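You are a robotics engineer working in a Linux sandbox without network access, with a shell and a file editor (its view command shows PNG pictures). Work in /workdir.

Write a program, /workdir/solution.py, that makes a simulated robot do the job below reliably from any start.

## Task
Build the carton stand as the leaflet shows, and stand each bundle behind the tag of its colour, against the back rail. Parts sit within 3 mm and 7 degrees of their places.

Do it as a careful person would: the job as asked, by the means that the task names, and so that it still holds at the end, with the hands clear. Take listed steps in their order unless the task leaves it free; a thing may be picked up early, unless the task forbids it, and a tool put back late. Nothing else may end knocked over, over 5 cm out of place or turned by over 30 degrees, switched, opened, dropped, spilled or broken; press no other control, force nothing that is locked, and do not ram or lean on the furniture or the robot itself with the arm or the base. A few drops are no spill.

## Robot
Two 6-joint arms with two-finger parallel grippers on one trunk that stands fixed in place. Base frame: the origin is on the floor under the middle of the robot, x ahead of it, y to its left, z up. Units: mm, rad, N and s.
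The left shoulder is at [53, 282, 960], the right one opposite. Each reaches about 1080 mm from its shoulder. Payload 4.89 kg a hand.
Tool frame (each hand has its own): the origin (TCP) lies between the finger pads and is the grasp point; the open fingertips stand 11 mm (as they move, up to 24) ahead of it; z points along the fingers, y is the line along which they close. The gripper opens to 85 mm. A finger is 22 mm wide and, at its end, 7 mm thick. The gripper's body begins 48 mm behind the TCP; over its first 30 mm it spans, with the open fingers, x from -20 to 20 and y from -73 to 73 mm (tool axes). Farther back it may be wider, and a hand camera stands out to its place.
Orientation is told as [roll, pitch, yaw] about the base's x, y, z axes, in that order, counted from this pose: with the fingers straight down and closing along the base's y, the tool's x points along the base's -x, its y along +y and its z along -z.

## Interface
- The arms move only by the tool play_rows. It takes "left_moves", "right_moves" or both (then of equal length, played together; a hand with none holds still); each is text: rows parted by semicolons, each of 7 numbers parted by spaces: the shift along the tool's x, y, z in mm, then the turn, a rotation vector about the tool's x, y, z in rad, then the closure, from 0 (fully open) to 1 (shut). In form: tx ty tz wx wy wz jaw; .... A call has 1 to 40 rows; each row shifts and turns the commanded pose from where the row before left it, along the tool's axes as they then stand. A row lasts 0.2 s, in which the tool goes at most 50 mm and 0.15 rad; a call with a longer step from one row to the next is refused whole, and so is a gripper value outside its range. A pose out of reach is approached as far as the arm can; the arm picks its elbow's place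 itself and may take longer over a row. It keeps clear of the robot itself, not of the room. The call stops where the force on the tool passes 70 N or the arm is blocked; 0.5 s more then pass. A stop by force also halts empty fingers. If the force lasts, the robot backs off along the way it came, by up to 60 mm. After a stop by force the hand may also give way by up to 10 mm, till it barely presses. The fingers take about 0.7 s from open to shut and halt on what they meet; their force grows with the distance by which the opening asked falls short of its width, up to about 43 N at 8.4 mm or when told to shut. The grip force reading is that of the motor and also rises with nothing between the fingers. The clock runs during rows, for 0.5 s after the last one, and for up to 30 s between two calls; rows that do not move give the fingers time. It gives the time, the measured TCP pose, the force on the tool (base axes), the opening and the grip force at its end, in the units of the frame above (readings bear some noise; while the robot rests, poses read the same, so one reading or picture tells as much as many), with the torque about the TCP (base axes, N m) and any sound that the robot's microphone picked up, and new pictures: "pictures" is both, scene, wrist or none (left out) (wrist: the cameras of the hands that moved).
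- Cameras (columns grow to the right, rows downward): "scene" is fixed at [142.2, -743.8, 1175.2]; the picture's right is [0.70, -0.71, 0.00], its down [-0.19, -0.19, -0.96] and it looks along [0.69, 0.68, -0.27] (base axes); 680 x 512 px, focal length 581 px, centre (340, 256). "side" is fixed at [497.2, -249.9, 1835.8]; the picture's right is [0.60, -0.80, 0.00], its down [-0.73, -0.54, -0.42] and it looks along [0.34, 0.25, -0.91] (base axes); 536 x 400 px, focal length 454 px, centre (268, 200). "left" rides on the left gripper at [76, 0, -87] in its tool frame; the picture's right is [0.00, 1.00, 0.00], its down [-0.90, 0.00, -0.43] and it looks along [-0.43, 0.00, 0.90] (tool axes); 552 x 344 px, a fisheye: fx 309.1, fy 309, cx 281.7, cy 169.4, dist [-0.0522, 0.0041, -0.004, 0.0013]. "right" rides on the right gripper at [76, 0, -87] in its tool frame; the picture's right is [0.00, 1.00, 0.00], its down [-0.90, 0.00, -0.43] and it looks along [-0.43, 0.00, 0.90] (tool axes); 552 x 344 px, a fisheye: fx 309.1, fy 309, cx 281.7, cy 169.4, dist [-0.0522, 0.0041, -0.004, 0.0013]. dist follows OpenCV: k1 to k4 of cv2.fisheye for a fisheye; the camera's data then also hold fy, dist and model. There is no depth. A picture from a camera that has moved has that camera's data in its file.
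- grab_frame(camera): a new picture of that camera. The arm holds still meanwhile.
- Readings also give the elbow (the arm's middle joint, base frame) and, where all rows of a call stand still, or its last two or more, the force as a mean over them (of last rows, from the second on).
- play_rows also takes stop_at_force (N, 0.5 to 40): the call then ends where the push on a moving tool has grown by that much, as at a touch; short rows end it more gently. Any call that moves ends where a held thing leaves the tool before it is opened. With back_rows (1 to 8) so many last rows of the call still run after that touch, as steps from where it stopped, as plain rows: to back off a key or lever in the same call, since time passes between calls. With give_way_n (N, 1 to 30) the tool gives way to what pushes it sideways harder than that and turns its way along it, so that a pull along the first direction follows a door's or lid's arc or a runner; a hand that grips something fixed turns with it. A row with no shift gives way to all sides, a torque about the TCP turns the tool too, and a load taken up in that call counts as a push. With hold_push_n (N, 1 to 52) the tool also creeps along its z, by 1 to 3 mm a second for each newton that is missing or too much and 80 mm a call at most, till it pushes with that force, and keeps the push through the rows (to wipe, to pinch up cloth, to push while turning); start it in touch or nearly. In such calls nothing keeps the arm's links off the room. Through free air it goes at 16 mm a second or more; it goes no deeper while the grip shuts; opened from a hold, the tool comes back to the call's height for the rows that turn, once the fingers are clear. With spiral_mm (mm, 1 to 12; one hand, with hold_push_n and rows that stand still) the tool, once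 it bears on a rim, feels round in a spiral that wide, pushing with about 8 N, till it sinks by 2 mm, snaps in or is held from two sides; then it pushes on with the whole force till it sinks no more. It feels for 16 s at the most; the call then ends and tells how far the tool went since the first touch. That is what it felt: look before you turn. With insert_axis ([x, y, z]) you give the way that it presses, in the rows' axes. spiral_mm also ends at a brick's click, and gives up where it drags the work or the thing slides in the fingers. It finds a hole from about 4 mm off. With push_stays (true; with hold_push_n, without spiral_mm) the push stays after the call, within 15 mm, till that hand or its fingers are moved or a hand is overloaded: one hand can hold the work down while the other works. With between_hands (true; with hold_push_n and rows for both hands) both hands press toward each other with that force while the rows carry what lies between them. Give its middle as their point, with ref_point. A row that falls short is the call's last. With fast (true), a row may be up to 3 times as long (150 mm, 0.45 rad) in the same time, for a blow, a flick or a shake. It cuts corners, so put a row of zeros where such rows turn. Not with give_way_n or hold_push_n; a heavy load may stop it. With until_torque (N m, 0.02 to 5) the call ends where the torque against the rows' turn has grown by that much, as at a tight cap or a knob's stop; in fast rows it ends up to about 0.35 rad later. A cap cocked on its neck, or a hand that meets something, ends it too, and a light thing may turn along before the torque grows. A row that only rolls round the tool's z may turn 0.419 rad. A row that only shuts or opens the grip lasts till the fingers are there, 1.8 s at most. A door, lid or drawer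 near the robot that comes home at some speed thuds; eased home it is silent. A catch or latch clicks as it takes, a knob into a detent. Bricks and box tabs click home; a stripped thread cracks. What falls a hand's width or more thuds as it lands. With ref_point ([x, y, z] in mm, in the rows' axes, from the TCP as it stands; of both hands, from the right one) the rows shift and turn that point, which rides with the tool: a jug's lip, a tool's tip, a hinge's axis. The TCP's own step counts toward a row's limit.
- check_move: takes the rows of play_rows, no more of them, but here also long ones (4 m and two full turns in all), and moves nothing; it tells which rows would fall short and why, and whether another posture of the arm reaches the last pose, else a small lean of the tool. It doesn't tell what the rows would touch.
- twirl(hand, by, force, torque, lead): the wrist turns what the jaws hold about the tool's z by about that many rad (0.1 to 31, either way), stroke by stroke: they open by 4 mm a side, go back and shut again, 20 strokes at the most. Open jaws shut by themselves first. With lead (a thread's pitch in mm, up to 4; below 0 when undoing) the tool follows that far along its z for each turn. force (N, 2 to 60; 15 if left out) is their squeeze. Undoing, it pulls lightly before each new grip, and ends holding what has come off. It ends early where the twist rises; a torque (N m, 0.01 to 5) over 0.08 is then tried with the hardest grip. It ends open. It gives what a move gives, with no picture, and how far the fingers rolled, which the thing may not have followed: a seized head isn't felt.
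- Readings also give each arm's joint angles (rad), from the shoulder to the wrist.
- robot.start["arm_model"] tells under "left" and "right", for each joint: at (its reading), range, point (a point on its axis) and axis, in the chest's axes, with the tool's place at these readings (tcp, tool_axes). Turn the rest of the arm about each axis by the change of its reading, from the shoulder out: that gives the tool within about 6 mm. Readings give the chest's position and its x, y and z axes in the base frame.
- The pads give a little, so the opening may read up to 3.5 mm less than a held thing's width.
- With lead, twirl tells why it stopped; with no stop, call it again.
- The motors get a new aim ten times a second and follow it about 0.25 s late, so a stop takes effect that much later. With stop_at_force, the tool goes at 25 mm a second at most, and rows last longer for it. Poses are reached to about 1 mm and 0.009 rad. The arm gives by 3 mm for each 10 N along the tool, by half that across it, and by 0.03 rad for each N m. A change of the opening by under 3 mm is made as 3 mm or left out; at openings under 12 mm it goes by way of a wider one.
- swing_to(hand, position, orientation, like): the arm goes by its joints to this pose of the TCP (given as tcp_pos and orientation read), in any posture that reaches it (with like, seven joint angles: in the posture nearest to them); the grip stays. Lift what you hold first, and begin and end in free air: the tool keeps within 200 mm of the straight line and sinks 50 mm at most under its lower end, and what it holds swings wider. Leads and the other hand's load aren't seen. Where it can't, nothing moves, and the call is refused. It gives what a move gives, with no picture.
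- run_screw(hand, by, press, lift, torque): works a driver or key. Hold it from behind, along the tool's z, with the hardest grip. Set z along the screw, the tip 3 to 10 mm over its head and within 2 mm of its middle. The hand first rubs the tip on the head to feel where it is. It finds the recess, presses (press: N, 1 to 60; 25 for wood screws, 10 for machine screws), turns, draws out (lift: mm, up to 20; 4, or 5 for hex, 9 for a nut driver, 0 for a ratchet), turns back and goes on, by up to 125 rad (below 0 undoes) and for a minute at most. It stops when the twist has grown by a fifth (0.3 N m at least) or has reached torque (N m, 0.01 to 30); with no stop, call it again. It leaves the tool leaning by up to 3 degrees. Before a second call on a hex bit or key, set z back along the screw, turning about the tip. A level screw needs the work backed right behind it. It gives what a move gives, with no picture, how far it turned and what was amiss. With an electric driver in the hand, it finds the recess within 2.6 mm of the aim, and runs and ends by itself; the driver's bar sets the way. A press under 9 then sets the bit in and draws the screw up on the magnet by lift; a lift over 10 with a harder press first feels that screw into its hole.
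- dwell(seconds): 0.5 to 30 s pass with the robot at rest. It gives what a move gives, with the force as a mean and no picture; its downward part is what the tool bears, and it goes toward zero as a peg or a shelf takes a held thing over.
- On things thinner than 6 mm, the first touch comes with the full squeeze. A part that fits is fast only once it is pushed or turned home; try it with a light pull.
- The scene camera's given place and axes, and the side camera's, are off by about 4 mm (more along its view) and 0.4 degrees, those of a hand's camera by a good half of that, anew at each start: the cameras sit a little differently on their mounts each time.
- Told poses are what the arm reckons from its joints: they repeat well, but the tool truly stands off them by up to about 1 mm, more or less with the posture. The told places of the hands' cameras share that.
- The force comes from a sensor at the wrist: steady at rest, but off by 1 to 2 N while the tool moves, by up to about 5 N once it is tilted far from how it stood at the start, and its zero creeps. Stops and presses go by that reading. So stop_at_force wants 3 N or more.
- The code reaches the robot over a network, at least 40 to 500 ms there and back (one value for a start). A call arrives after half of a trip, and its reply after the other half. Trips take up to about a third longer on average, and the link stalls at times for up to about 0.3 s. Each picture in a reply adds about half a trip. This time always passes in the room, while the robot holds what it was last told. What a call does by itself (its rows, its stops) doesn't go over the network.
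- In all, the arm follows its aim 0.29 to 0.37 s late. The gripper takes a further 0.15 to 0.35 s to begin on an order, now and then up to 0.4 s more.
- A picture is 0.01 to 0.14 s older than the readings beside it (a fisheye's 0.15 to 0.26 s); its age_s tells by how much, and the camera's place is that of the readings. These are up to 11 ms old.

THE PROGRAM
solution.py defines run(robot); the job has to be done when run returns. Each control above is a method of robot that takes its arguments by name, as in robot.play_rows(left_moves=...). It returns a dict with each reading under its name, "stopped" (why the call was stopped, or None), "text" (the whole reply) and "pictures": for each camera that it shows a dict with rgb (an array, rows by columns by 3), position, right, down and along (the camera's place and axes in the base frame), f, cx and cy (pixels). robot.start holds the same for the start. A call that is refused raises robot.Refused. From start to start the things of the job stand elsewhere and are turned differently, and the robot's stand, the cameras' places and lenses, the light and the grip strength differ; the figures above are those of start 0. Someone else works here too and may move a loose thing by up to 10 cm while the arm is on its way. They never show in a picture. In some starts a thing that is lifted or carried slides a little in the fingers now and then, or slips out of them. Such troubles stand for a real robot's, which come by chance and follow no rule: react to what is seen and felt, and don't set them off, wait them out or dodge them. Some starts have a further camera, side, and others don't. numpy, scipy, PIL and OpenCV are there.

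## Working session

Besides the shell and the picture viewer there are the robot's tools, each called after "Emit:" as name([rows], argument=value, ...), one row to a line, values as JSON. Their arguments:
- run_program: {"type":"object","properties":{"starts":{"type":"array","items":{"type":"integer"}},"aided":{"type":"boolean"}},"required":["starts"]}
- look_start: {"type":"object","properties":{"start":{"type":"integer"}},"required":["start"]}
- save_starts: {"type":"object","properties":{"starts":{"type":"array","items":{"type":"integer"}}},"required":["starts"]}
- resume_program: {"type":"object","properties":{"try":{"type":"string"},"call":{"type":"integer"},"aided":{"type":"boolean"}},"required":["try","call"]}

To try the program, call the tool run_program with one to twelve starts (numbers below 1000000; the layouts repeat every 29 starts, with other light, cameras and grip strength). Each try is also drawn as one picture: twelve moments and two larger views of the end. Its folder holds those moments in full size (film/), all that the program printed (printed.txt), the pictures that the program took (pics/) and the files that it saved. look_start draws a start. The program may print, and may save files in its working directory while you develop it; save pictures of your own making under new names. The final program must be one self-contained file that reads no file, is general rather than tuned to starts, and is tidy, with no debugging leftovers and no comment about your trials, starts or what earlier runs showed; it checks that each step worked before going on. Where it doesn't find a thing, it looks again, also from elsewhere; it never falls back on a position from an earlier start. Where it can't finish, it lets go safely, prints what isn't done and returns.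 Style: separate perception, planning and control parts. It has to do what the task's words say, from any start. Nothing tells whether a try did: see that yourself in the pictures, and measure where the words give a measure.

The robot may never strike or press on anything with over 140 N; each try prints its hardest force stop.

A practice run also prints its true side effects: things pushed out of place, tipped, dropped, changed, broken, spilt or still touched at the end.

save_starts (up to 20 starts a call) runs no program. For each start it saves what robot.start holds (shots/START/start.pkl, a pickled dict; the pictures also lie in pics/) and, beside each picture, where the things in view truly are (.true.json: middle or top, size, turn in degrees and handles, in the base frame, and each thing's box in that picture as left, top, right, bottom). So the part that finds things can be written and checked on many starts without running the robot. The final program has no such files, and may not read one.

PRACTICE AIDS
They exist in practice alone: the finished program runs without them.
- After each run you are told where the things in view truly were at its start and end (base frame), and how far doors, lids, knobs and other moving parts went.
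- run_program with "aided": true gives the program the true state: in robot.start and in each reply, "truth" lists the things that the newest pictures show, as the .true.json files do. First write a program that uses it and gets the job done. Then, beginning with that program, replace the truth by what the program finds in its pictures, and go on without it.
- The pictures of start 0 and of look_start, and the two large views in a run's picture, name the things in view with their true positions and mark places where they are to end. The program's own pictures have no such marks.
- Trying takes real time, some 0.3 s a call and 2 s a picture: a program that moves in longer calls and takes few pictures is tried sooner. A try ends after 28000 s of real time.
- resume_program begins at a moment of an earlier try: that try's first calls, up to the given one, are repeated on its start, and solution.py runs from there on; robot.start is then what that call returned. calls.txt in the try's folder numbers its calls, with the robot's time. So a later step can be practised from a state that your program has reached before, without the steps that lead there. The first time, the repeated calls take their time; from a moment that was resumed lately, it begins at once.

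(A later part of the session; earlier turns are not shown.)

```bash
cd /workdir && cat src/d_perception.py
```

```text
# ======================================================================================
# Perception
# ======================================================================================

# For each tint: the mix of red, green and blue that is high on it, and the least step that counts as an edge.
TINTS = {"yellow": ((0.6, 0.4, -1.0), 7.0), "bright": ((0.5, 0.5, 0.0), 12.0), "dark": ((-1.3, 0.0, 0.3), 12.0),
         "grey": ((-1.0, 0.0, 1.1), 7.0), "red": ((1.0, -1.25, 0.0), 8.0), "orange": ((1.0, -1.2, 0.0), 6.0),
         "green": ((-1.0, 1.0, 0.0), 9.0), "blue": ((-1.0, 0.0, 1.0), 10.0)}
HUES = {"yellow": (43, 10), "red": (2, 11), "orange": (25, 7), "green": (130, 35), "blue": (220, 25)}

# How far a fit may move a pose, as standard deviations of its twist.
STILL = np.array([0.8, 0.8, 0.5, 0.003, 0.003, 0.012])
RESTING = np.array([5, 5, 1.0, 0.006, 0.006, 0.1])
AT_ANY_HEIGHT = np.array([30, 30, 30, 0.005, 0.005, 0.2])
FREE = np.array([4, 4, 4, 0.08, 0.08, 0.08])
SEATED = np.array([1.0, 1.0, 0.6, 0.012, 0.012, 0.012])
RIDING = SEATED / 2
PINCHED = np.array([1.2, 0.6, 1.2, 0.005, 0.015, 0.005])
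SLIDING = np.array([5, 0.6, 5, 0.005, 0.12, 0.005])
ROLLING = np.array([0, 0, 0, 0.04, 0, 0])  # what a hoop has more, in its holes or between the pads
ARM_ERROR = np.array([0.6, 0.6, 0.6, 0.001, 0.001, 0.001])
MOUNT_ERROR = np.array([3, 3, 4, 0.006, 0.006, 0.006])
GLOOM = 45.0  # where the picture is darker, a missing edge tells nothing
BLOOM = 0.5  # pixels by which a whole outline may look too wide or too narrow
# How far edges are looked for, round by round, in mm.
NEAR, MIDDLING, FAR = (2, 1.5, 1), (5, 3, 2, 1.5, 1), (10, 6, 4, 2.5, 1.5, 1)


class Lens:
    """A camera's projection, in its own axes: right, down, along."""

    def __init__(self, picture):
        self.focal = np.array([picture["f"], picture.get("fy", picture["f"])])
        self.centre = np.array([picture["cx"], picture["cy"]])
        self.terms = np.r_[np.asarray(picture["dist"], float)[::-1], 1.0]
        self.size = np.array(picture["rgb"].shape[1::-1])

    def project(self, points):
        radius = np.hypot(points[..., 0], points[..., 1]) + 1e-9
        angle = np.minimum(np.arctan2(radius, points[..., 2]), 1.4)
        scale = angle * np.polyval(self.terms, angle ** 2) / radius
        return points[..., :2] * scale[..., None] * self.focal + self.centre

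    def shows(self, pixels, border=4):
        return ((pixels > border) & (pixels < self.size - 1 - border)).all(-1)


class View:
    """One picture of a hand camera, with the camera's pose and the robot's own parts in its way."""

    def __init__(self, picture, arm, arms):
        self.hand, self.lens = arm.hand, Lens(picture)
        axes = frame(np.array(picture["down"], float), np.array(picture["along"], float))
        self.pose = pose(picture["position"], axes) @ arm.camera_fix
        self.blind = Boxes.joined(other.boxes(with_camera=other is not arm) for other in arms)
        rgb = cv2.GaussianBlur(np.asarray(picture["rgb"], np.float32), (0, 0), 0.6)
        self.rgb = rgb * (150 / max(np.percentile(rgb[..., 1], 90), 30))
        self._channels, self._likeness = {}, {}

    def project(self, points):
        return self.lens.project(apply(inverse(self.pose), points))

    def channel(self, tint):
        if tint not in self._channels:
            self._channels[tint] = self.rgb @ np.float32(TINTS[tint][0])
        return self._channels[tint]

    def likeness(self, tint):
        """From 0 to about 1: how much each pixel looks like the tint."""
        if tint not in self._likeness:
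            hue, _, value = cv2.split(cv2.cvtColor(cv2.GaussianBlur(self.rgb, (0, 0), 0.8), cv2.COLOR_RGB2HSV))
            if tint in HUES:
                middle, width = HUES[tint]
                saturation = np.ptp(self.rgb, axis=2) / (value + 15)
                like = np.exp(-0.5 * (((hue - middle + 180) % 360 - 180) / width) ** 2) * (saturation - 0.15) / 0.4
                if tint in ("red", "orange"):
                    like *= np.clip((self.channel(tint) / (value + 15) - 0.02) / 0.15, 0, 1)
            elif tint == "grey":
                like = (2 * self.rgb[..., 2] - self.rgb[..., 0] - 60) / 100
            else:
                like = (cv2.morphologyEx(self.channel(tint), cv2.MORPH_TOPHAT, np.ones((17, 17))) - 15) / 60
            self._likeness[tint] = np.clip(like, 0, 1).astype(np.float32)
        return self._likeness[tint]


def sample(image, pixels):
    pixels = np.asarray(pixels, np.float32)
    return cv2.remap(image, pixels[..., 0], pixels[..., 1], cv2.INTER_LINEAR, borderMode=cv2.BORDER_REPLICATE)


# ---- Fitting shapes to edges ---------------------------------------------------------

Outline = namedtuple("Outline", "index points pixels tangent across slope crease")


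def outline(lens, camera, shape, where, blockers):
    """The shape's edge points that the camera sees.

    tangent and across are the edge's directions in the picture, slope is how far the point's
    picture moves across the edge, outward, as the point shifts. At a crease a top meets a side
    of the same tint, and only the light tells them apart.
    """
    eye, rotation, to_camera = camera[:3, 3], where[:3, :3], inverse(camera)
    points = apply(where, shape.points)
    along, outward, normals, beside = (axis @ rotation.T for axis in (shape.along, shape.outward, shape.normals, shape.beside))
    sight = unit(points - eye)
    wire, tip, fold = shape.forms == WIRE, shape.forms == TIP, shape.beside.any(1)
    outward[wire] = unit(np.cross(along[wire], sight[wire]))
    along[tip] = unit(np.cross(outward[tip], sight[tip]))
    outward[tip] = np.cross(sight[tip], along[tip])
    points[wire | tip] += WIRE_RADIUS * outward[wire | tip]
    pixels = lens.project(apply(to_camera, points))
    facing, facing_beside = -dot(normals, sight), -dot(beside, sight)
    crease = (facing_beside > 0.15) & ((normals - beside)[:, 2] > 0.6)
    seen = (wire | tip | ((facing > 0) & (crease | (facing_beside <= 0)))) & (abs(dot(along, sight)) < 0.95)
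    index = np.flatnonzero(seen & lens.shows(pixels))
    points, pixels, outward, crease = points[index], pixels[index], outward[index], crease[index]
    motion = (lens.project(apply(to_camera, points[:, None] + 0.1 * np.eye(3))) - pixels[:, None]) / 0.1
    tangent = unit(np.einsum("nji,nj->ni", motion, along[index]))
    across = tangent[:, ::-1] * [1, -1]
    across *= np.sign(np.einsum("ni,nji,nj->n", across, motion, outward))[:, None]
    slope = np.einsum("ni,nji->nj", across, motion)
    pitch = dot(slope, outward) + 1e-9
    inside = points - np.minimum(2.5 / pitch, 4)[:, None] * outward
    hidden = (blockers.grown(1.2).hides(eye, np.vstack([points, inside])).reshape(2, -1).any(0)
              | shape.boxes.at(where).grown(1.0).hides(eye, points - 16 * sight[index]))
    keep = ~hidden & ((pitch * shape.depths[index] > 2.5) | (fold[index] & ~crease))
    return Outline(*(column[keep] for column in (index, points, pixels, tangent, across, slope, crease)))


Edges = namedtuple("Edges", "points slope miss found scale")


def find_edges(view, camera, shape, where, blockers, reach):
    """Looks across each visible edge of the shape, reach mm to both sides, for that edge in the picture.

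    For each edge point: miss is how many pixels farther out the edge was found, found whether
    it was, and scale the pixels that 1 mm takes.
    """
    index, points, pixels, tangent, across, slope, crease = outline(view.lens, camera, shape, where, blockers)
    if not len(index):
        return Edges(points, slope, np.zeros(0), np.zeros(0, bool), np.zeros(0))
    scale = np.linalg.norm(slope, axis=1)
    span = np.clip(reach * scale, 2.0, 30.0)
    steps = np.arange(-np.ceil(span.max()) - 0.5, np.ceil(span.max()) + 0.6, 0.5)
    tints = np.where(crease, "bright", shape.tints[index])
    least = np.array([TINTS[tint][1] for tint in tints])

    def drops(origins):
        """By how much the tint falls off outward, at each step from the origins."""
        line = origins[:, None] + np.arange(steps[0] - 1, steps[-1] + 1.1, 0.5)[:, None] * across[:, None]
        profile = np.zeros(line.shape[:2])
        for tint in set(tints):
            rows = tints == tint
            profile[rows] = np.mean([sample(view.channel(tint), line[rows] + k * tangent[rows, None]) for k in (-1, 0, 1)], 0)
        return profile[:, :-4] - profile[:, 4:]

    drop = drops(pixels)
    strength = np.maximum(drop, 0)
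    if shape.wires:
        other_side = -drops(pixels - 2 * WIRE_RADIUS * scale[:, None] * across) * (shape.forms[index] == WIRE)[:, None]
        strength = np.sqrt(strength * (np.maximum(cv2.dilate(other_side, np.ones((1, 5))), 0) + least[:, None]))
    peaks = (drop[:, 1:-1] >= drop[:, :-2]) & (drop[:, 1:-1] > drop[:, 2:]) & (abs(steps[1:-1]) <= span[:, None])
    worth = peaks * strength[:, 1:-1] * np.exp(-0.5 * (steps[1:-1] / (0.8 * span[:, None])) ** 2)
    best, rows = worth.argmax(1) + 1, np.arange(len(index))
    before, top, after = (drop[rows, best + k] for k in (-1, 0, 1))
    miss = steps[best] + np.clip(0.25 * (after - before) / np.maximum(2 * top - before - after, 1e-6), -0.25, 0.25)
    found = (worth.max(1) > 0) & (top > least)
    lit = sample(view.rgb, pixels[:, None] + np.array([-2.5, 2.5])[:, None] * across[:, None]).max((1, 2)) > GLOOM
    return Edges(*(column[found | (lit & ~crease)] for column in (points, slope, miss, found, scale)))


def lever(edges, pivot):
    """How each edge point's picture moves with a twist along and about the pivot's axes."""
    return np.hstack([edges.slope @ pivot[:3, :3], np.cross(edges.points - pivot[:3, 3], edges.slope) @ pivot[:3, :3]])


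def support_of(rows, hits):
    """How well the edges that were found bear out a pose, from 0 to 1.

    It is their share of all visible edges, but less where those that tell of some one way of
    moving are missing, as the ends are for a rail that has slid along its length.
    """
    rows = rows / (np.linalg.norm(rows[:, :3], axis=1, keepdims=True) + 1e-9) * np.repeat([1, 0.008], 3)
    found, visible = (some.T @ some + 2 * np.eye(6) for some in (rows[hits], rows))
    return min(hits.sum() / max(len(hits), 1), 0.3 + np.linalg.eigvals(np.linalg.solve(visible, found)).real.min())


class Item:
    """A shape to be fitted: a first guess at its pose, and its leeway along and about the axes of a pivot."""

    def __init__(self, shape, guess, leeway, pivot=None, rides=False):
        self.shape, self.guess, self.leeway = shape, guess, leeway
        self.pivot = pose(apply(guess, shape.middle)) if pivot is None else pivot
        self.rides = rides  # whether it also moves with the first item of the fit

    def motion(self, twist):
        return self.pivot @ nudged(np.eye(4), twist) @ inverse(self.pivot)


Fit = namedtuple("Fit", "pose support count")


def fit(views, items, others, reaches, mounts=None):
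    """Fits the items' poses to the edges in the views, all together; gives a Fit for each.

    others are the boxes that may hide them. Each view's own pose gives by the arm's error. With
    mounts, a dict, the cameras' true places on the hands are fitted too and entered there. count
    is the number of visible edge points; the first item's include those of all that ride on it.
    """
    hands = sorted({view.hand for view in views}) if mounts is not None else []
    leeway = np.concatenate([item.leeway for item in items] + [ARM_ERROR] * len(views) + [MOUNT_ERROR] * len(hands))
    state = np.zeros((len(leeway) // 6, 6))
    for reach in (*reaches, None):
        motions = [item.motion(twist) for item, twist in zip(items, state)]
        motions = [motions[0] @ motion if item.rides else motion for item, motion in zip(items, motions)]
        poses = [motion @ item.guess for item, motion in zip(items, motions)]
        bodies = [item.shape.boxes.at(where) for item, where in zip(items, poses)]
        normal, pull = np.diag(leeway ** -2.0), -state.ravel() / leeway ** 2
        levers, hits = [[] for _ in items], [[] for _ in items]
        for (v, view), (i, item) in itertools.product(enumerate(views, len(items)), enumerate(items)):
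            m = len(items) + len(views) + hands.index(view.hand) if hands else None
            camera = (view.pose @ nudged(np.eye(4), state[m]) if hands else view.pose) @ nudged(np.eye(4), state[v])
            blockers = Boxes.joined([others, view.blind, *bodies[:i], *bodies[i + 1:]])
            edges = find_edges(view, camera, item.shape, poses[i], blockers, reach or 1)
            rows = np.zeros((len(edges.miss), *state.shape))
            rows[:, [v, m] if hands else [v]] = -lever(edges, camera)[:, None]
            for k in (i, 0) if item.rides else (i,):
                rows[:, k] = lever(edges, motions[k] @ items[k].pivot)
                levers[k].append(rows[:, k])
                hits[k].append(edges.found & (abs(edges.miss) < np.maximum(0.8 * edges.scale, 1.2)))
            rows = rows.reshape(len(rows), state.size)
            width = np.maximum(0.4 * (reach or 1) * edges.scale, 0.8)
            weight = edges.found / (1 + (edges.miss / width) ** 2) ** 2
            weighted = rows.T * weight
            weighted -= np.outer(weighted.sum(1), weight) / (weight.sum() + BLOOM ** -2)
            normal += weighted @ rows
            pull += weighted @ edges.miss
        if reach:
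            state += np.linalg.solve(normal, pull).reshape(-1, 6)
    if hands:
        mounts.update({hand: nudged(np.eye(4), twist) for hand, twist in zip(hands, state[-len(hands):])})
    return [Fit(where, support_of(np.vstack(levers[i]), np.concatenate(hits[i])), sum(map(len, hits[i])))
            for i, where in enumerate(poses)]


def likeliest(views, trials, others):
    """Makes each trial, (items, reaches), till one fits well; a later one counts only if it is clearly better."""
    best, best_worth = None, -1
    for items, reaches in trials:
        fits = fit(views, items, others, reaches)
        worth = (fits[0].support + fits[-1].support) / 2
        if worth > best_worth + 0.05:
            best, best_worth = fits, worth
        if best_worth > 0.92:
            break
    return best


def convincing(result):
    return result.count >= 30 and result.support >= 0.68


def refuted(result):
    return result.count >= 30 and result.support < 0.5


def clearest(views, shape, where, blockers):
    """The few views that show the shape at this pose best."""
    def shown(view):
        return np.linalg.norm(outline(view.lens, view.pose, shape, where, Boxes.joined([blockers, view.blind])).slope)

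    return sorted(views, key=shown)[-4:]


# ---- Searching -----------------------------------------------------------------------

def top_pattern(shape, heading, cell):
    """The upright shape from above as a template that sums to zero, and the height of what it shows."""
    rotation = turn(heading * Z)
    tops = [corners @ rotation.T for corners, normal in shape.faces if normal[2] > 0.9]
< truncated lines 282-324 >
...)
    step = {"base": 5, "rail": 3, "tag": 12}.get(shape.kind, 6) * DEG
    headings = np.arange(0, np.pi / 2 if shape.kind == "base" else np.pi, step)
    scores = np.array([cv2.matchTemplate(flat.astype(np.float32), top_pattern(shape, heading, cell)[0], cv2.TM_CCORR)
                       for heading in headings])
    best, which = scores.max(0), scores.argmax(0)
    guesses = []
    while len(guesses) < count and best.max() > 0.08:
        row, column = np.unravel_index(best.argmax(), best.shape)
        guesses.append(pose((xs[column + pad], ys[row + pad], origin_z), turn(headings[which[row, column]] * Z)))
        cv2.circle(best, (int(column), int(row)), int(14 / cell), 0, -1)
    return guesses


def tinted_cells(views, tint, cells, others):
    """For a block of points in space: which have the tint in the views that see them, from well apart."""
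    likeness, shown = [], []
    for view in views:
        pixels = view.project(cells.reshape(-1, *cells.shape[2:]))
        shown.append(view.lens.shows(pixels).ravel())
        likeness.append(sample(view.likeness(tint), pixels).ravel() * shown[-1])
    likely = np.flatnonzero(np.sum(likeness, 0) > 0.2 * np.maximum(np.sum(shown, 0), 4))
    likeness, shown, points = np.array(likeness)[:, likely], np.array(shown)[:, likely], cells.reshape(-1, 3)[likely]
    for view, row in zip(views, shown):
        hiding = Boxes.joined([view.blind, others]).grown(1.2)
        for first in range(0, len(points), 1000):
            row[first:first + 1000] &= ~hiding.hides(view.pose[:3, 3], points[first:first + 1000])
    votes, count = shown & (likeness > 0.3), shown.sum(0)
    sights = sum(row[:, None] * unit(points - view.pose[:3, 3]) for view, row in zip(views, votes))
    parallax = votes.sum(0) - np.linalg.norm(sights, axis=1)
    mean = np.exp((shown * np.log(likeness + 0.1)).sum(0) / (count + 1e-9))
    tinted = np.zeros(cells.shape[:3], bool)
    tinted.flat[likely] = (votes.sum(0) >= 3) & (parallax > 0.08) & (mean > 0.35 + 0.3 / (count + 1))
    return tinted


def search_fallen(views, shape, spot, level, others, cell=3.0):
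    """First guesses at the shape's pose, best first, however it may lie round this spot.

    Poses are drawn by chance through the space that has the shape's tint, and the best are bred on.
    """
    size = np.array([130, 130, 56])
    corner = np.r_[spot[:2] - cell * size[:2] / 2, level - cell / 2]
    tinted = tinted_cells(views, shape.tint, corner + cell * np.indices(size).transpose(1, 2, 3, 0), others)
    tinted = np.pad(tinted[1:-1, 1:-1, 1:-1], 1)
    if tinted.sum() < 10:
        return []
    distance, chance = distance_transform_edt(~tinted) * cell, np.random.default_rng(0)
    some = chance.choice(np.flatnonzero(shape.tints == shape.tint), 40, replace=False)
    off = np.cross(shape.along, Y)[some] if shape.wires else 0.75 * (shape.outward + shape.normals)[some]
    core = shape.points[some] - shape.middle - (0 if shape.wires else 2 * off)
    probes = np.vstack([core, core + 10 * off])

    def scores(middles, rotations, blur):
        at = (middles[:, None] + probes @ rotations.transpose(0, 2, 1) - corner) / cell
        inner, outer = np.split(distance[tuple(np.clip(np.round(at).astype(int), 0, size - 1).transpose(2, 0, 1))], 2, 1)
        return (np.exp(-0.5 * (inner / blur) ** 2) * (at[:, :len(core), 2] > -1)).mean(1) - 0.5 * (outer == 0).mean(1)

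    draws = 80000
    rotations = Rotation.from_quat(chance.normal(size=(draws, 4))).as_matrix()
    middles = corner + cell * chance.choice(np.argwhere(tinted), draws) - np.einsum("nij,nj->ni", rotations, chance.choice(core, draws))
    worth = scores(middles, rotations, 8)
    for blur, keep in ((8, 1200), (7, 800), (6, 500), (5, 300), (4, 200), (3, 150), (2.5, 100), (2, 60), (2, 60)):
        best = np.argsort(-worth)[:keep].repeat(30)
        twists = chance.normal(0, 0.7 * blur, (len(best), 6)) * chance.random((len(best), 1))
        middles = middles[best] + twists[:, :3]
        rotations = Rotation.from_rotvec(twists[:, 3:] / core.std(0).max() / 1.5).as_matrix() @ rotations[best]
        worth = scores(middles, rotations, blur)
        best = worth.reshape(keep, 30).argmax(1) + 30 * np.arange(keep)
        middles, rotations, worth = middles[best], rotations[best], worth[best]
    guesses = []
    for k in np.argsort(-worth):
        guess = pose(middles[k], rotations[k]) @ pose(-shape.middle)
        if all(np.linalg.norm(apply(guess, shape.points[some])[:, None] - apply(other, shape.points), axis=2).min(1).max() > 5
               for other in guesses):
            guesses.append(guess)
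    return guesses[:8]


# ---- Keeping track of the parts ------------------------------------------------------

def resting(shape, where, level):
    """The nearest pose in which the shape lies flat on a top at this level."""
    axis = np.argmax(abs(where[2, :3]))
    up = where[:3, axis] * np.sign(where[2, axis])
    flat = pose(where[:3, 3], turn(unit(np.cross(up, Z)) * np.arccos(min(up[2], 1))) @ where[:3, :3])
    return shifted(flat, (level - shape.boxes.at(flat).corners()[..., 2].min()) * Z)


def holder_at(scene, part, where):
    """The piece of holder round a part, if at this pose it stands in one."""
    floor = scene.level + HOLDER_FLOOR
    on_base = abs(apply(inverse(scene.base.pose), where[:3, 3])[:2]).max() < BASE_HALF
    if part.kind not in HOLDER_PIECES or on_base or where[2, 2] < 0.98 or abs(where[2, 3] - floor) > 5:
        return None
    return Boxes.spanning(HOLDER_PIECES[part.kind]).at(resting(part.shape, where, floor))


def note(scene, part, where):
    """Notes where a part is; one that all but lies flat on the board, the base or its holder's floor is taken to."""
    on_base, holder = inverse(scene.base.pose) @ where, holder_at(scene, part, where)
    part.pose, part.lost_at = where, None
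    part.seat = on_base if any(close(on_base, place, 8, 10 * DEG) for place in part.places) else None
    part.holder = holder or part.holder
    for height in () if part.seat is not None else (HOLDER_FLOOR,) if holder else (0, BASE_THICKNESS):
        flat = resting(part.shape, where, scene.level + height)
        if close(where, flat, 2.0, 1.5 * DEG):
            part.pose = flat


def right_way_up(shape, where, views, blockers):
    """Of the two ways in which a box can lie here: that with a tag's letter where it belongs, else the more upright."""
    ways = [where, where @ pose(2 * shape.middle, turn(np.pi * X))] if shape.kind != "hoop" else [where]
    merits = np.array([way[2, 2] for way in ways])
    for view in views if shape.kind == "tag" else ():
        facing = unit(apply(inverse(where), view.pose[:3, 3]))[0]
        letter = [(np.sign(facing) * TAG_SIZE[0] / 2, y, LETTER_HEIGHT + z) for y in range(-8, 9, 2) for z in range(-6, 7, 2)]
        patches = np.array([apply(way, letter) for way in ways])
        hidden = Boxes.joined([blockers, view.blind]).hides(view.pose[:3, 3], patches.reshape(-1, 3))
        if not hidden.any() and view.lens.shows(view.project(patches)).all():
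            merits += abs(facing) * sample(view.rgb, view.project(patches)).min(2).mean(1) / 3
    return ways[merits.argmax()]


def fit_part(scene, part, views, guess, trials):
    """Fits one part by itself; trials are (leeway, reaches), the likeliest first."""
    others = Boxes.joined([scene.solids(without=[part]), holder_at(scene, part, guess) or Boxes()])
    trials = [([Item(part.shape, guess, leeway)], reaches) for leeway, reaches in trials]
    return likeliest(clearest(views, part.shape, guess, others), trials, others)[0]


def track(scene, part, views):
    """Brings a part's pose up to date, or takes it as lost where the views show that it is no longer there."""
    result = fit_part(scene, part, views, part.pose, ((STILL, NEAR), (RESTING, FAR), (FREE, FAR)))
    if refuted(result):
        part.lose()
    elif convincing(result) and (part.seat is None or not close(result.pose, part.pose, 2.5, 3 * DEG)):
        note(scene, part, result.pose)


def stand_items(scene, where, leeway, without=None):
    """The base at this pose, with the parts that sit in it."""
    return [Item(scene.base.shape, where, leeway)] + [Item(part.shape, where @ part.seat, RIDING, rides=True)
                                                      for part in scene.seated() if part is not without]


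def round_stand(scene, without=None):
    return scene.solids(without=[scene.base, *scene.seated(), without])


def track_stand(scene, views):
    """Brings the base's pose up to date; False where the views show that it is no longer there."""
    base = scene.base
    trials = [(stand_items(scene, base.pose, leeway), reaches) for leeway, reaches in ((STILL, NEAR), (RESTING, FAR))]
    result = likeliest(clearest(views, base.shape, base.pose, Boxes()), trials, round_stand(scene))[0]
    if convincing(result):
        scene.set_base(resting(base.shape, result.pose, scene.level))
    return not refuted(result)


def fit_by_stand(scene, part, views, guesses):
    """Fits a part together with the stand, so that the cameras' own errors cancel; gives its pose or None.

    guesses are (item, reaches) for the part, the likeliest first.
    """
    base = scene.base
    trials = [(stand_items(scene, base.pose, STILL if reaches is not FAR else RESTING, part) + [item], reaches)
              for item, reaches in guesses]
    stand, *_, result = likeliest(views, trials, round_stand(scene, part))
    if refuted(stand) or not convincing(result):
        return None
    scene.set_base(resting(base.shape, stand.pose, scene.level))
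    return base.pose @ inverse(stand.pose) @ result.pose


def guesses_in_hand(arm):
    """How the held part may lie: as it was gripped, slid between the pads, or swung round in them."""
    part, rolling = arm.held, ROLLING * (arm.held.kind == "hoop")
    pivot = part.pose @ arm.grip.site
    swings = [0.2 * Y, -0.2 * Y, 0.45 * Y, -0.45 * Y] + [0.3 * X, -0.3 * X] * (part.kind == "hoop")
    poses = [part.pose] + [pivot @ pose(rotation=turn(swing)) @ inverse(arm.grip.site) for swing in swings]
    return [(Item(part.shape, part.pose, PINCHED + rolling / 2, pivot), NEAR)] + [
        (Item(part.shape, where, SLIDING + 3 * rolling, pivot), FAR) for where in poses]


def guesses_in_place(scene, part, place):
    """How a part may lie that was let go in this place: seated, or caught on the way."""
    where = scene.base.pose @ place
    pivot = where @ pose(ENTRY_DEPTH[part.kind] / 2 * Z)
    return [(Item(part.shape, where, SEATED + ROLLING * (part.kind == "hoop"), pivot), MIDDLING),
            (Item(part.shape, where, FREE), FAR)]


def locate_base(scene, views, levels, area):
    """Searches the area for the base, on a top near one of these levels; tells whether it was found."""
    shape, others, fits = scene.base.shape, round_stand(scene), []
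    for level in levels:
        for guess in search_upright(views, shape, level, area, 1, others):
            rough = fit(views, [Item(shape, guess, AT_ANY_HEIGHT)], others, (16, 12, 8, 6))[0].pose
            for quarter in range(4):
                turned = rough @ pose(rotation=turn(quarter * np.pi / 2 * Z))
                fits.append(fit(views, stand_items(scene, turned, AT_ANY_HEIGHT), others, FAR[1:])[0])
    best = max(filter(convincing, fits), key=lambda result: result.support, default=None)
    if best is None or best.support < 0.8:
        return False
    scene.level = scene.level or best.pose[2, 3] - BASE_THICKNESS
    scene.set_base(resting(shape, best.pose, scene.level))
    return True


def calibrate(scene, views):
    """Finds how the cameras truly sit on the hands, from views of the base; tells whether they showed it."""
    base, mounts = scene.base, {}
    result = fit(views, [Item(base.shape, base.pose, AT_ANY_HEIGHT)], Boxes(), (8, 6, 4, 3, 2, 1.5, 1), mounts)[0]
    if result.support < 0.8:
        return False
    for hand, mount in mounts.items():
        scene.arms[hand].camera_fix = scene.arms[hand].camera_fix @ mount
    scene.level = result.pose[2, 3] - BASE_THICKNESS
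    scene.set_base(resting(base.shape, result.pose, scene.level))
    return True


def locate(scene, parts, views):
    """Searches for these parts, which look alike: in their places, fallen, or upright on the board or in their holder."""
    def taken():
        return Boxes.joined(part.boxes().grown(2) for part in scene.located()[1:])

    def accept(result):
        if waiting and shape.boxes.at(result.pose).distance_to(taken()) > -5:
            part = waiting.pop(0)
            note(scene, part, right_way_up(shape, result.pose, views, scene.solids(without=[part])))

    shape, waiting, doubtful = parts[0].shape, list(parts), []
    lost = [part for part in parts if part.lost_at is not None]
    x, y = scene.base.pose[:2, 3]
    level = scene.level + (HOLDER_FLOOR if shape.kind in HOLDER_PIECES else 0)
    guesses = [(scene.base.pose @ place, FREE / 2) for part in lost[:1] for place in part.places[::2]]
    screens = Boxes.joined([scene.solids(), scene.behind(45)])
    guesses += [(guess, FREE) for part in lost for guess in search_fallen(views, shape, part.lost_at, scene.level, screens)]
    guesses += [(guess, RESTING) for guess in search_upright(views, shape, level, (x - 330, x + 230, y - 560, y + 560),
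                                                             30 if shape.kind == "hoop" else 8, taken())]
    for guess, leeway in guesses:
        if waiting and shape.boxes.at(guess).distance_to(taken()) > -7:
            result = fit_part(scene, waiting[0], views, guess, ((leeway, FAR),))
            if result.support > 0.85 and result.count > 100:
                accept(result)
            elif convincing(result) and result.count > 60:
                doubtful.append(result)
    for result in sorted(doubtful, key=lambda result: -result.support * result.count ** 0.25):
        accept(result)


def take_stock(scene, views):
    """Searches the views for the parts that are missing; tags come last, as the bands have their colours."""
    groups = [[part] for part in (*scene.bundles[::-1], scene.rail)] + [scene.hoops]
    for step in (groups, [[tag] for tag in scene.tags]):
        known = -1
        while known < len(scene.located()) and (step is groups or all(part.pose is not None for part in scene.bundles)):
            known = len(scene.located())
            for group in step:
                missing = [part for part in group if part.pose is None]
                if missing:
                    locate(scene, missing, views)


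def review(scene, views):
    """Brings up to date all that is not in a hand; tells whether the base was seen."""
    x, y = scene.base.pose[:2, 3]
    if not (track_stand(scene, views) or locate_base(scene, views, [scene.level], (x - 160, x + 160, y - 160, y + 160))):
        return False
    for part in scene.located()[1:]:
        if not scene.holder_of(part):
            track(scene, part, views)
    return True
```

```bash
cd /workdir && sed -n 278,328p src/d_perception.py; cat src/f_control.py
```

```text
def top_pattern(shape, heading, cell):
    """The upright shape from above as a template that sums to zero, and the height of what it shows."""
    rotation = turn(heading * Z)
    tops = [corners @ rotation.T for corners, normal in shape.faces if normal[2] > 0.9]
    wires = [ends @ rotation.T for ends in shape.wires]
    height = max(piece[:, 2].max() for piece in tops + wires)
    rim = 50 if shape.kind == "base" else 10
    half = int((np.linalg.norm(shape.boxes.corners()[..., :2], axis=-1).max() + 1.5 * rim) / cell)
    inside, body = np.zeros((2, 2 * half + 1, 2 * half + 1), np.uint8)

    def pixels(points):
        return np.round((points[:, :2] / cell + half) * 16).astype(np.int32)

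    for corners in tops:
        cv2.fillConvexPoly(inside, pixels(corners), 1, shift=4)
    for ends in wires:
        if ends[:, 2].min() > height - 2:
            cv2.polylines(inside, [pixels(ends)], False, 1, max(1, int(2 * WIRE_RADIUS / cell) - 1), shift=4)
    for corners in shape.boxes.corners():
        cv2.fillConvexPoly(body, cv2.convexHull(pixels(corners @ rotation.T)), 1, shift=4)
    ring = int(rim / cell) * 2 + 1
    outside = cv2.dilate(body, np.ones((ring, ring), np.uint8)) * (1 - inside)
    return (inside / inside.sum() - outside / outside.sum()).astype(np.float32), height


def search_upright(views, shape, level, area, count, others):
    """First guesses at the shape's pose, best first, where it stands upright on a top at this level.

    area is (x0, x1, y0, y1). The views are laid flat at the height of the shape's top and compared
    with its pattern at every heading.
    """
    cell = {"base": 4.0, "rail": 3.0, "bundle": 3.0}.get(shape.kind, 2.0)
    origin_z = level - shape.boxes.corners()[..., 2].min()
    template, height = top_pattern(shape, 0, cell)
    pad = len(template) // 2
    xs, ys = (np.arange(low - pad * cell, high + pad * cell, cell) for low, high in (area[:2], area[2:]))
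    plane = np.stack([*np.meshgrid(xs, ys), np.full((len(ys), len(xs)), origin_z + height)], -1)
    total, weights = np.zeros((2, *plane.shape[:2]), np.float32)
    for view in views:
        pixels = view.project(plane)
        coarse, hiding = plane[::4, ::4], Boxes.joined([view.blind, others]).grown(1.2)
        hidden = np.array([hiding.hides(view.pose[:3, 3], row) for row in coarse], np.float32)
        clear = cv2.resize(hidden, plane.shape[1::-1]) < 0.1
        weight = view.lens.shows(pixels) * clear * (300 / np.linalg.norm(plane - view.pose[:3, 3], axis=2)) ** 2
        total += weight * sample(view.likeness(shape.tint), pixels)
        weights += weight
    flat = (total + 0.03 * total.sum() / max(weights.sum(), 1e-6)) / (weights + 0.03)
    step = {"base": 5, "rail": 3, "tag": 12}.get(shape.kind, 6) * DEG
    headings = np.arange(0, np.pi / 2 if shape.kind == "base" else np.pi, step)
    scores = np.array([cv2.matchTemplate(flat.astype(np.float32), top_pattern(shape, heading, cell)[0], cv2.TM_CCORR)
                       for heading in headings])
# ======================================================================================
# Control
# ======================================================================================

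ROWS_PER_CALL = 40
BRISK, CARRYING, CAREFUL, CREEPING = 40.0, 30.0, 5.0, 2.0  # mm a row
SWING = 0.12  # rad a row
PAD_GIVE = 3.5  # the opening may read this much less than the width of what is held


class Trouble(Exception):
    """A step did not go as planned."""


def glide(a, b, stride):
    """One pose for each row on the straight way from a to b; fast ways begin and end gently."""
    distance, angle = gap_between(a, b)
    rows = max(distance / stride, angle / min(SWING, stride / 150))
    steps = np.ones(int(rows) + 1)
    if stride > CAREFUL and rows > 0.3:
        steps = np.r_[0.3, 0.7, np.ones(max(0, int(np.ceil(rows - 2)))), 0.7, 0.3]
    return [between(a, b, share) for share in np.cumsum(steps) / steps.sum()]


class Driver:
    """Plays motions on the robot and keeps the arms' state up to date from its replies."""

    def __init__(self, robot, arms):
        self.robot, self.arms = robot, arms
        self.read(robot.start)
        self.aims = {hand: arm.tool for hand, arm in arms.items()}  # the poses that the arms were last told
        self.jaws = {hand: float(np.clip(1 - arm.gap / FULL_GAP, 0, 1)) for hand, arm in arms.items()}

    def read(self, reply):
        for hand, arm in self.arms.items():
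            rotation = Rotation.from_euler("xyz", reply[f"{hand}_orientation"]).as_matrix() @ FINGERS_DOWN
            arm.tool, arm.gap = pose(reply[f"{hand}_tcp_pos"], rotation), reply[f"{hand}_finger_gap"]
            arm.force = np.array(reply[f"{hand}_contact_force"])
            if arm.held:
                arm.held.pose = arm.tool @ arm.grip.in_hand

    def look(self, arm):
        picture = self.robot.grab_frame(camera=arm.hand)["pictures"][arm.hand]
        view = View(picture, arm, self.arms.values())
        arm.lens = view.lens
        return view

    def play(self, arm, poses, **options):
        """Plays one call that leads through the poses; gives the reply."""
        rows = []
        for a, b in zip([self.aims[arm.hand], *poses], poses):
            step = inverse(a) @ b
            rows.append(" ".join(f"{n:.5f}" for n in (*step[:3, 3], *rotvec_of(step[:3, :3]), self.jaws[arm.hand])))
        try:
            reply = self.robot.play_rows(**{f"{arm.hand}_moves": ";".join(rows)}, **options)
        except self.robot.Refused as refusal:
            raise Trouble(f"a move of the {arm.hand} arm was refused: {refusal}") from refusal
        passed = [arm.tool, *poses]
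        self.read(reply)
        self.aims[arm.hand] = arm.tool if reply["stopped"] else poses[-1]
        for each in self.arms.values():
            self.check_hold(each, passed if each is arm else [each.tool])
        return reply

    @staticmethod
    def check_hold(arm, passed):
        """Takes the part as lost if the fingers have closed on nothing; it fell a few rows before the arm stopped."""
        part = arm.held
        if part and arm.gap < arm.grip.width - PAD_GIVE:
            last = np.argmin([gap_between(tool, arm.tool)[0] for tool in passed])
            part.pose, arm.held = passed[max(0, last - 4)] @ arm.grip.in_hand, None
            part.lose()
            raise Trouble(f"the {part.name} slipped out of the {arm.hand} hand")

    def move(self, arm, legs, guard=None):
        """Goes straight to each (pose, stride) in turn; gives why the arm stopped short, or None.

        With a guard, in N, it stops at a touch of that force.
        """
        poses = [self.aims[arm.hand]]
        for corner, stride in legs:
            poses += glide(poses[-1], corner, stride)
        poses = [*poses[1:], poses[-1]]
        for first in range(0, len(poses), ROWS_PER_CALL):
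            options = {"stop_at_force": guard} if guard else {}
            stopped = self.play(arm, poses[first:first + ROWS_PER_CALL], **options)["stopped"]
            if stopped:
                return stopped
        return None

    def travel(self, arm, corners):
        """Moves through free air and trues the told pose by where the arm came to rest; gives why it stopped short."""
        stopped = self.move(arm, [(corner, CARRYING if arm.held else BRISK) for corner in corners])
        distance, angle = gap_between(self.aims[arm.hand], arm.tool)
        self.aims[arm.hand] = between(self.aims[arm.hand], arm.tool, 1.0 if distance > 2 or angle > 0.015 else 0.4)
        return stopped

    def set_gap(self, arm, gap):
        self.jaws[arm.hand] = float(np.clip(1 - gap / FULL_GAP, 0, 1))
        self.play(arm, [self.aims[arm.hand]] * 3)

    def feel_for_hole(self, arm):
        """Presses the held part down and feels round until it sinks in."""
        down = arm.tool[:3, :3].T @ -Z
        self.play(arm, [self.aims[arm.hand]] * 3, hold_push_n=10, spiral_mm=4, insert_axis=down.tolist())
        self.aims[arm.hand] = arm.tool
```

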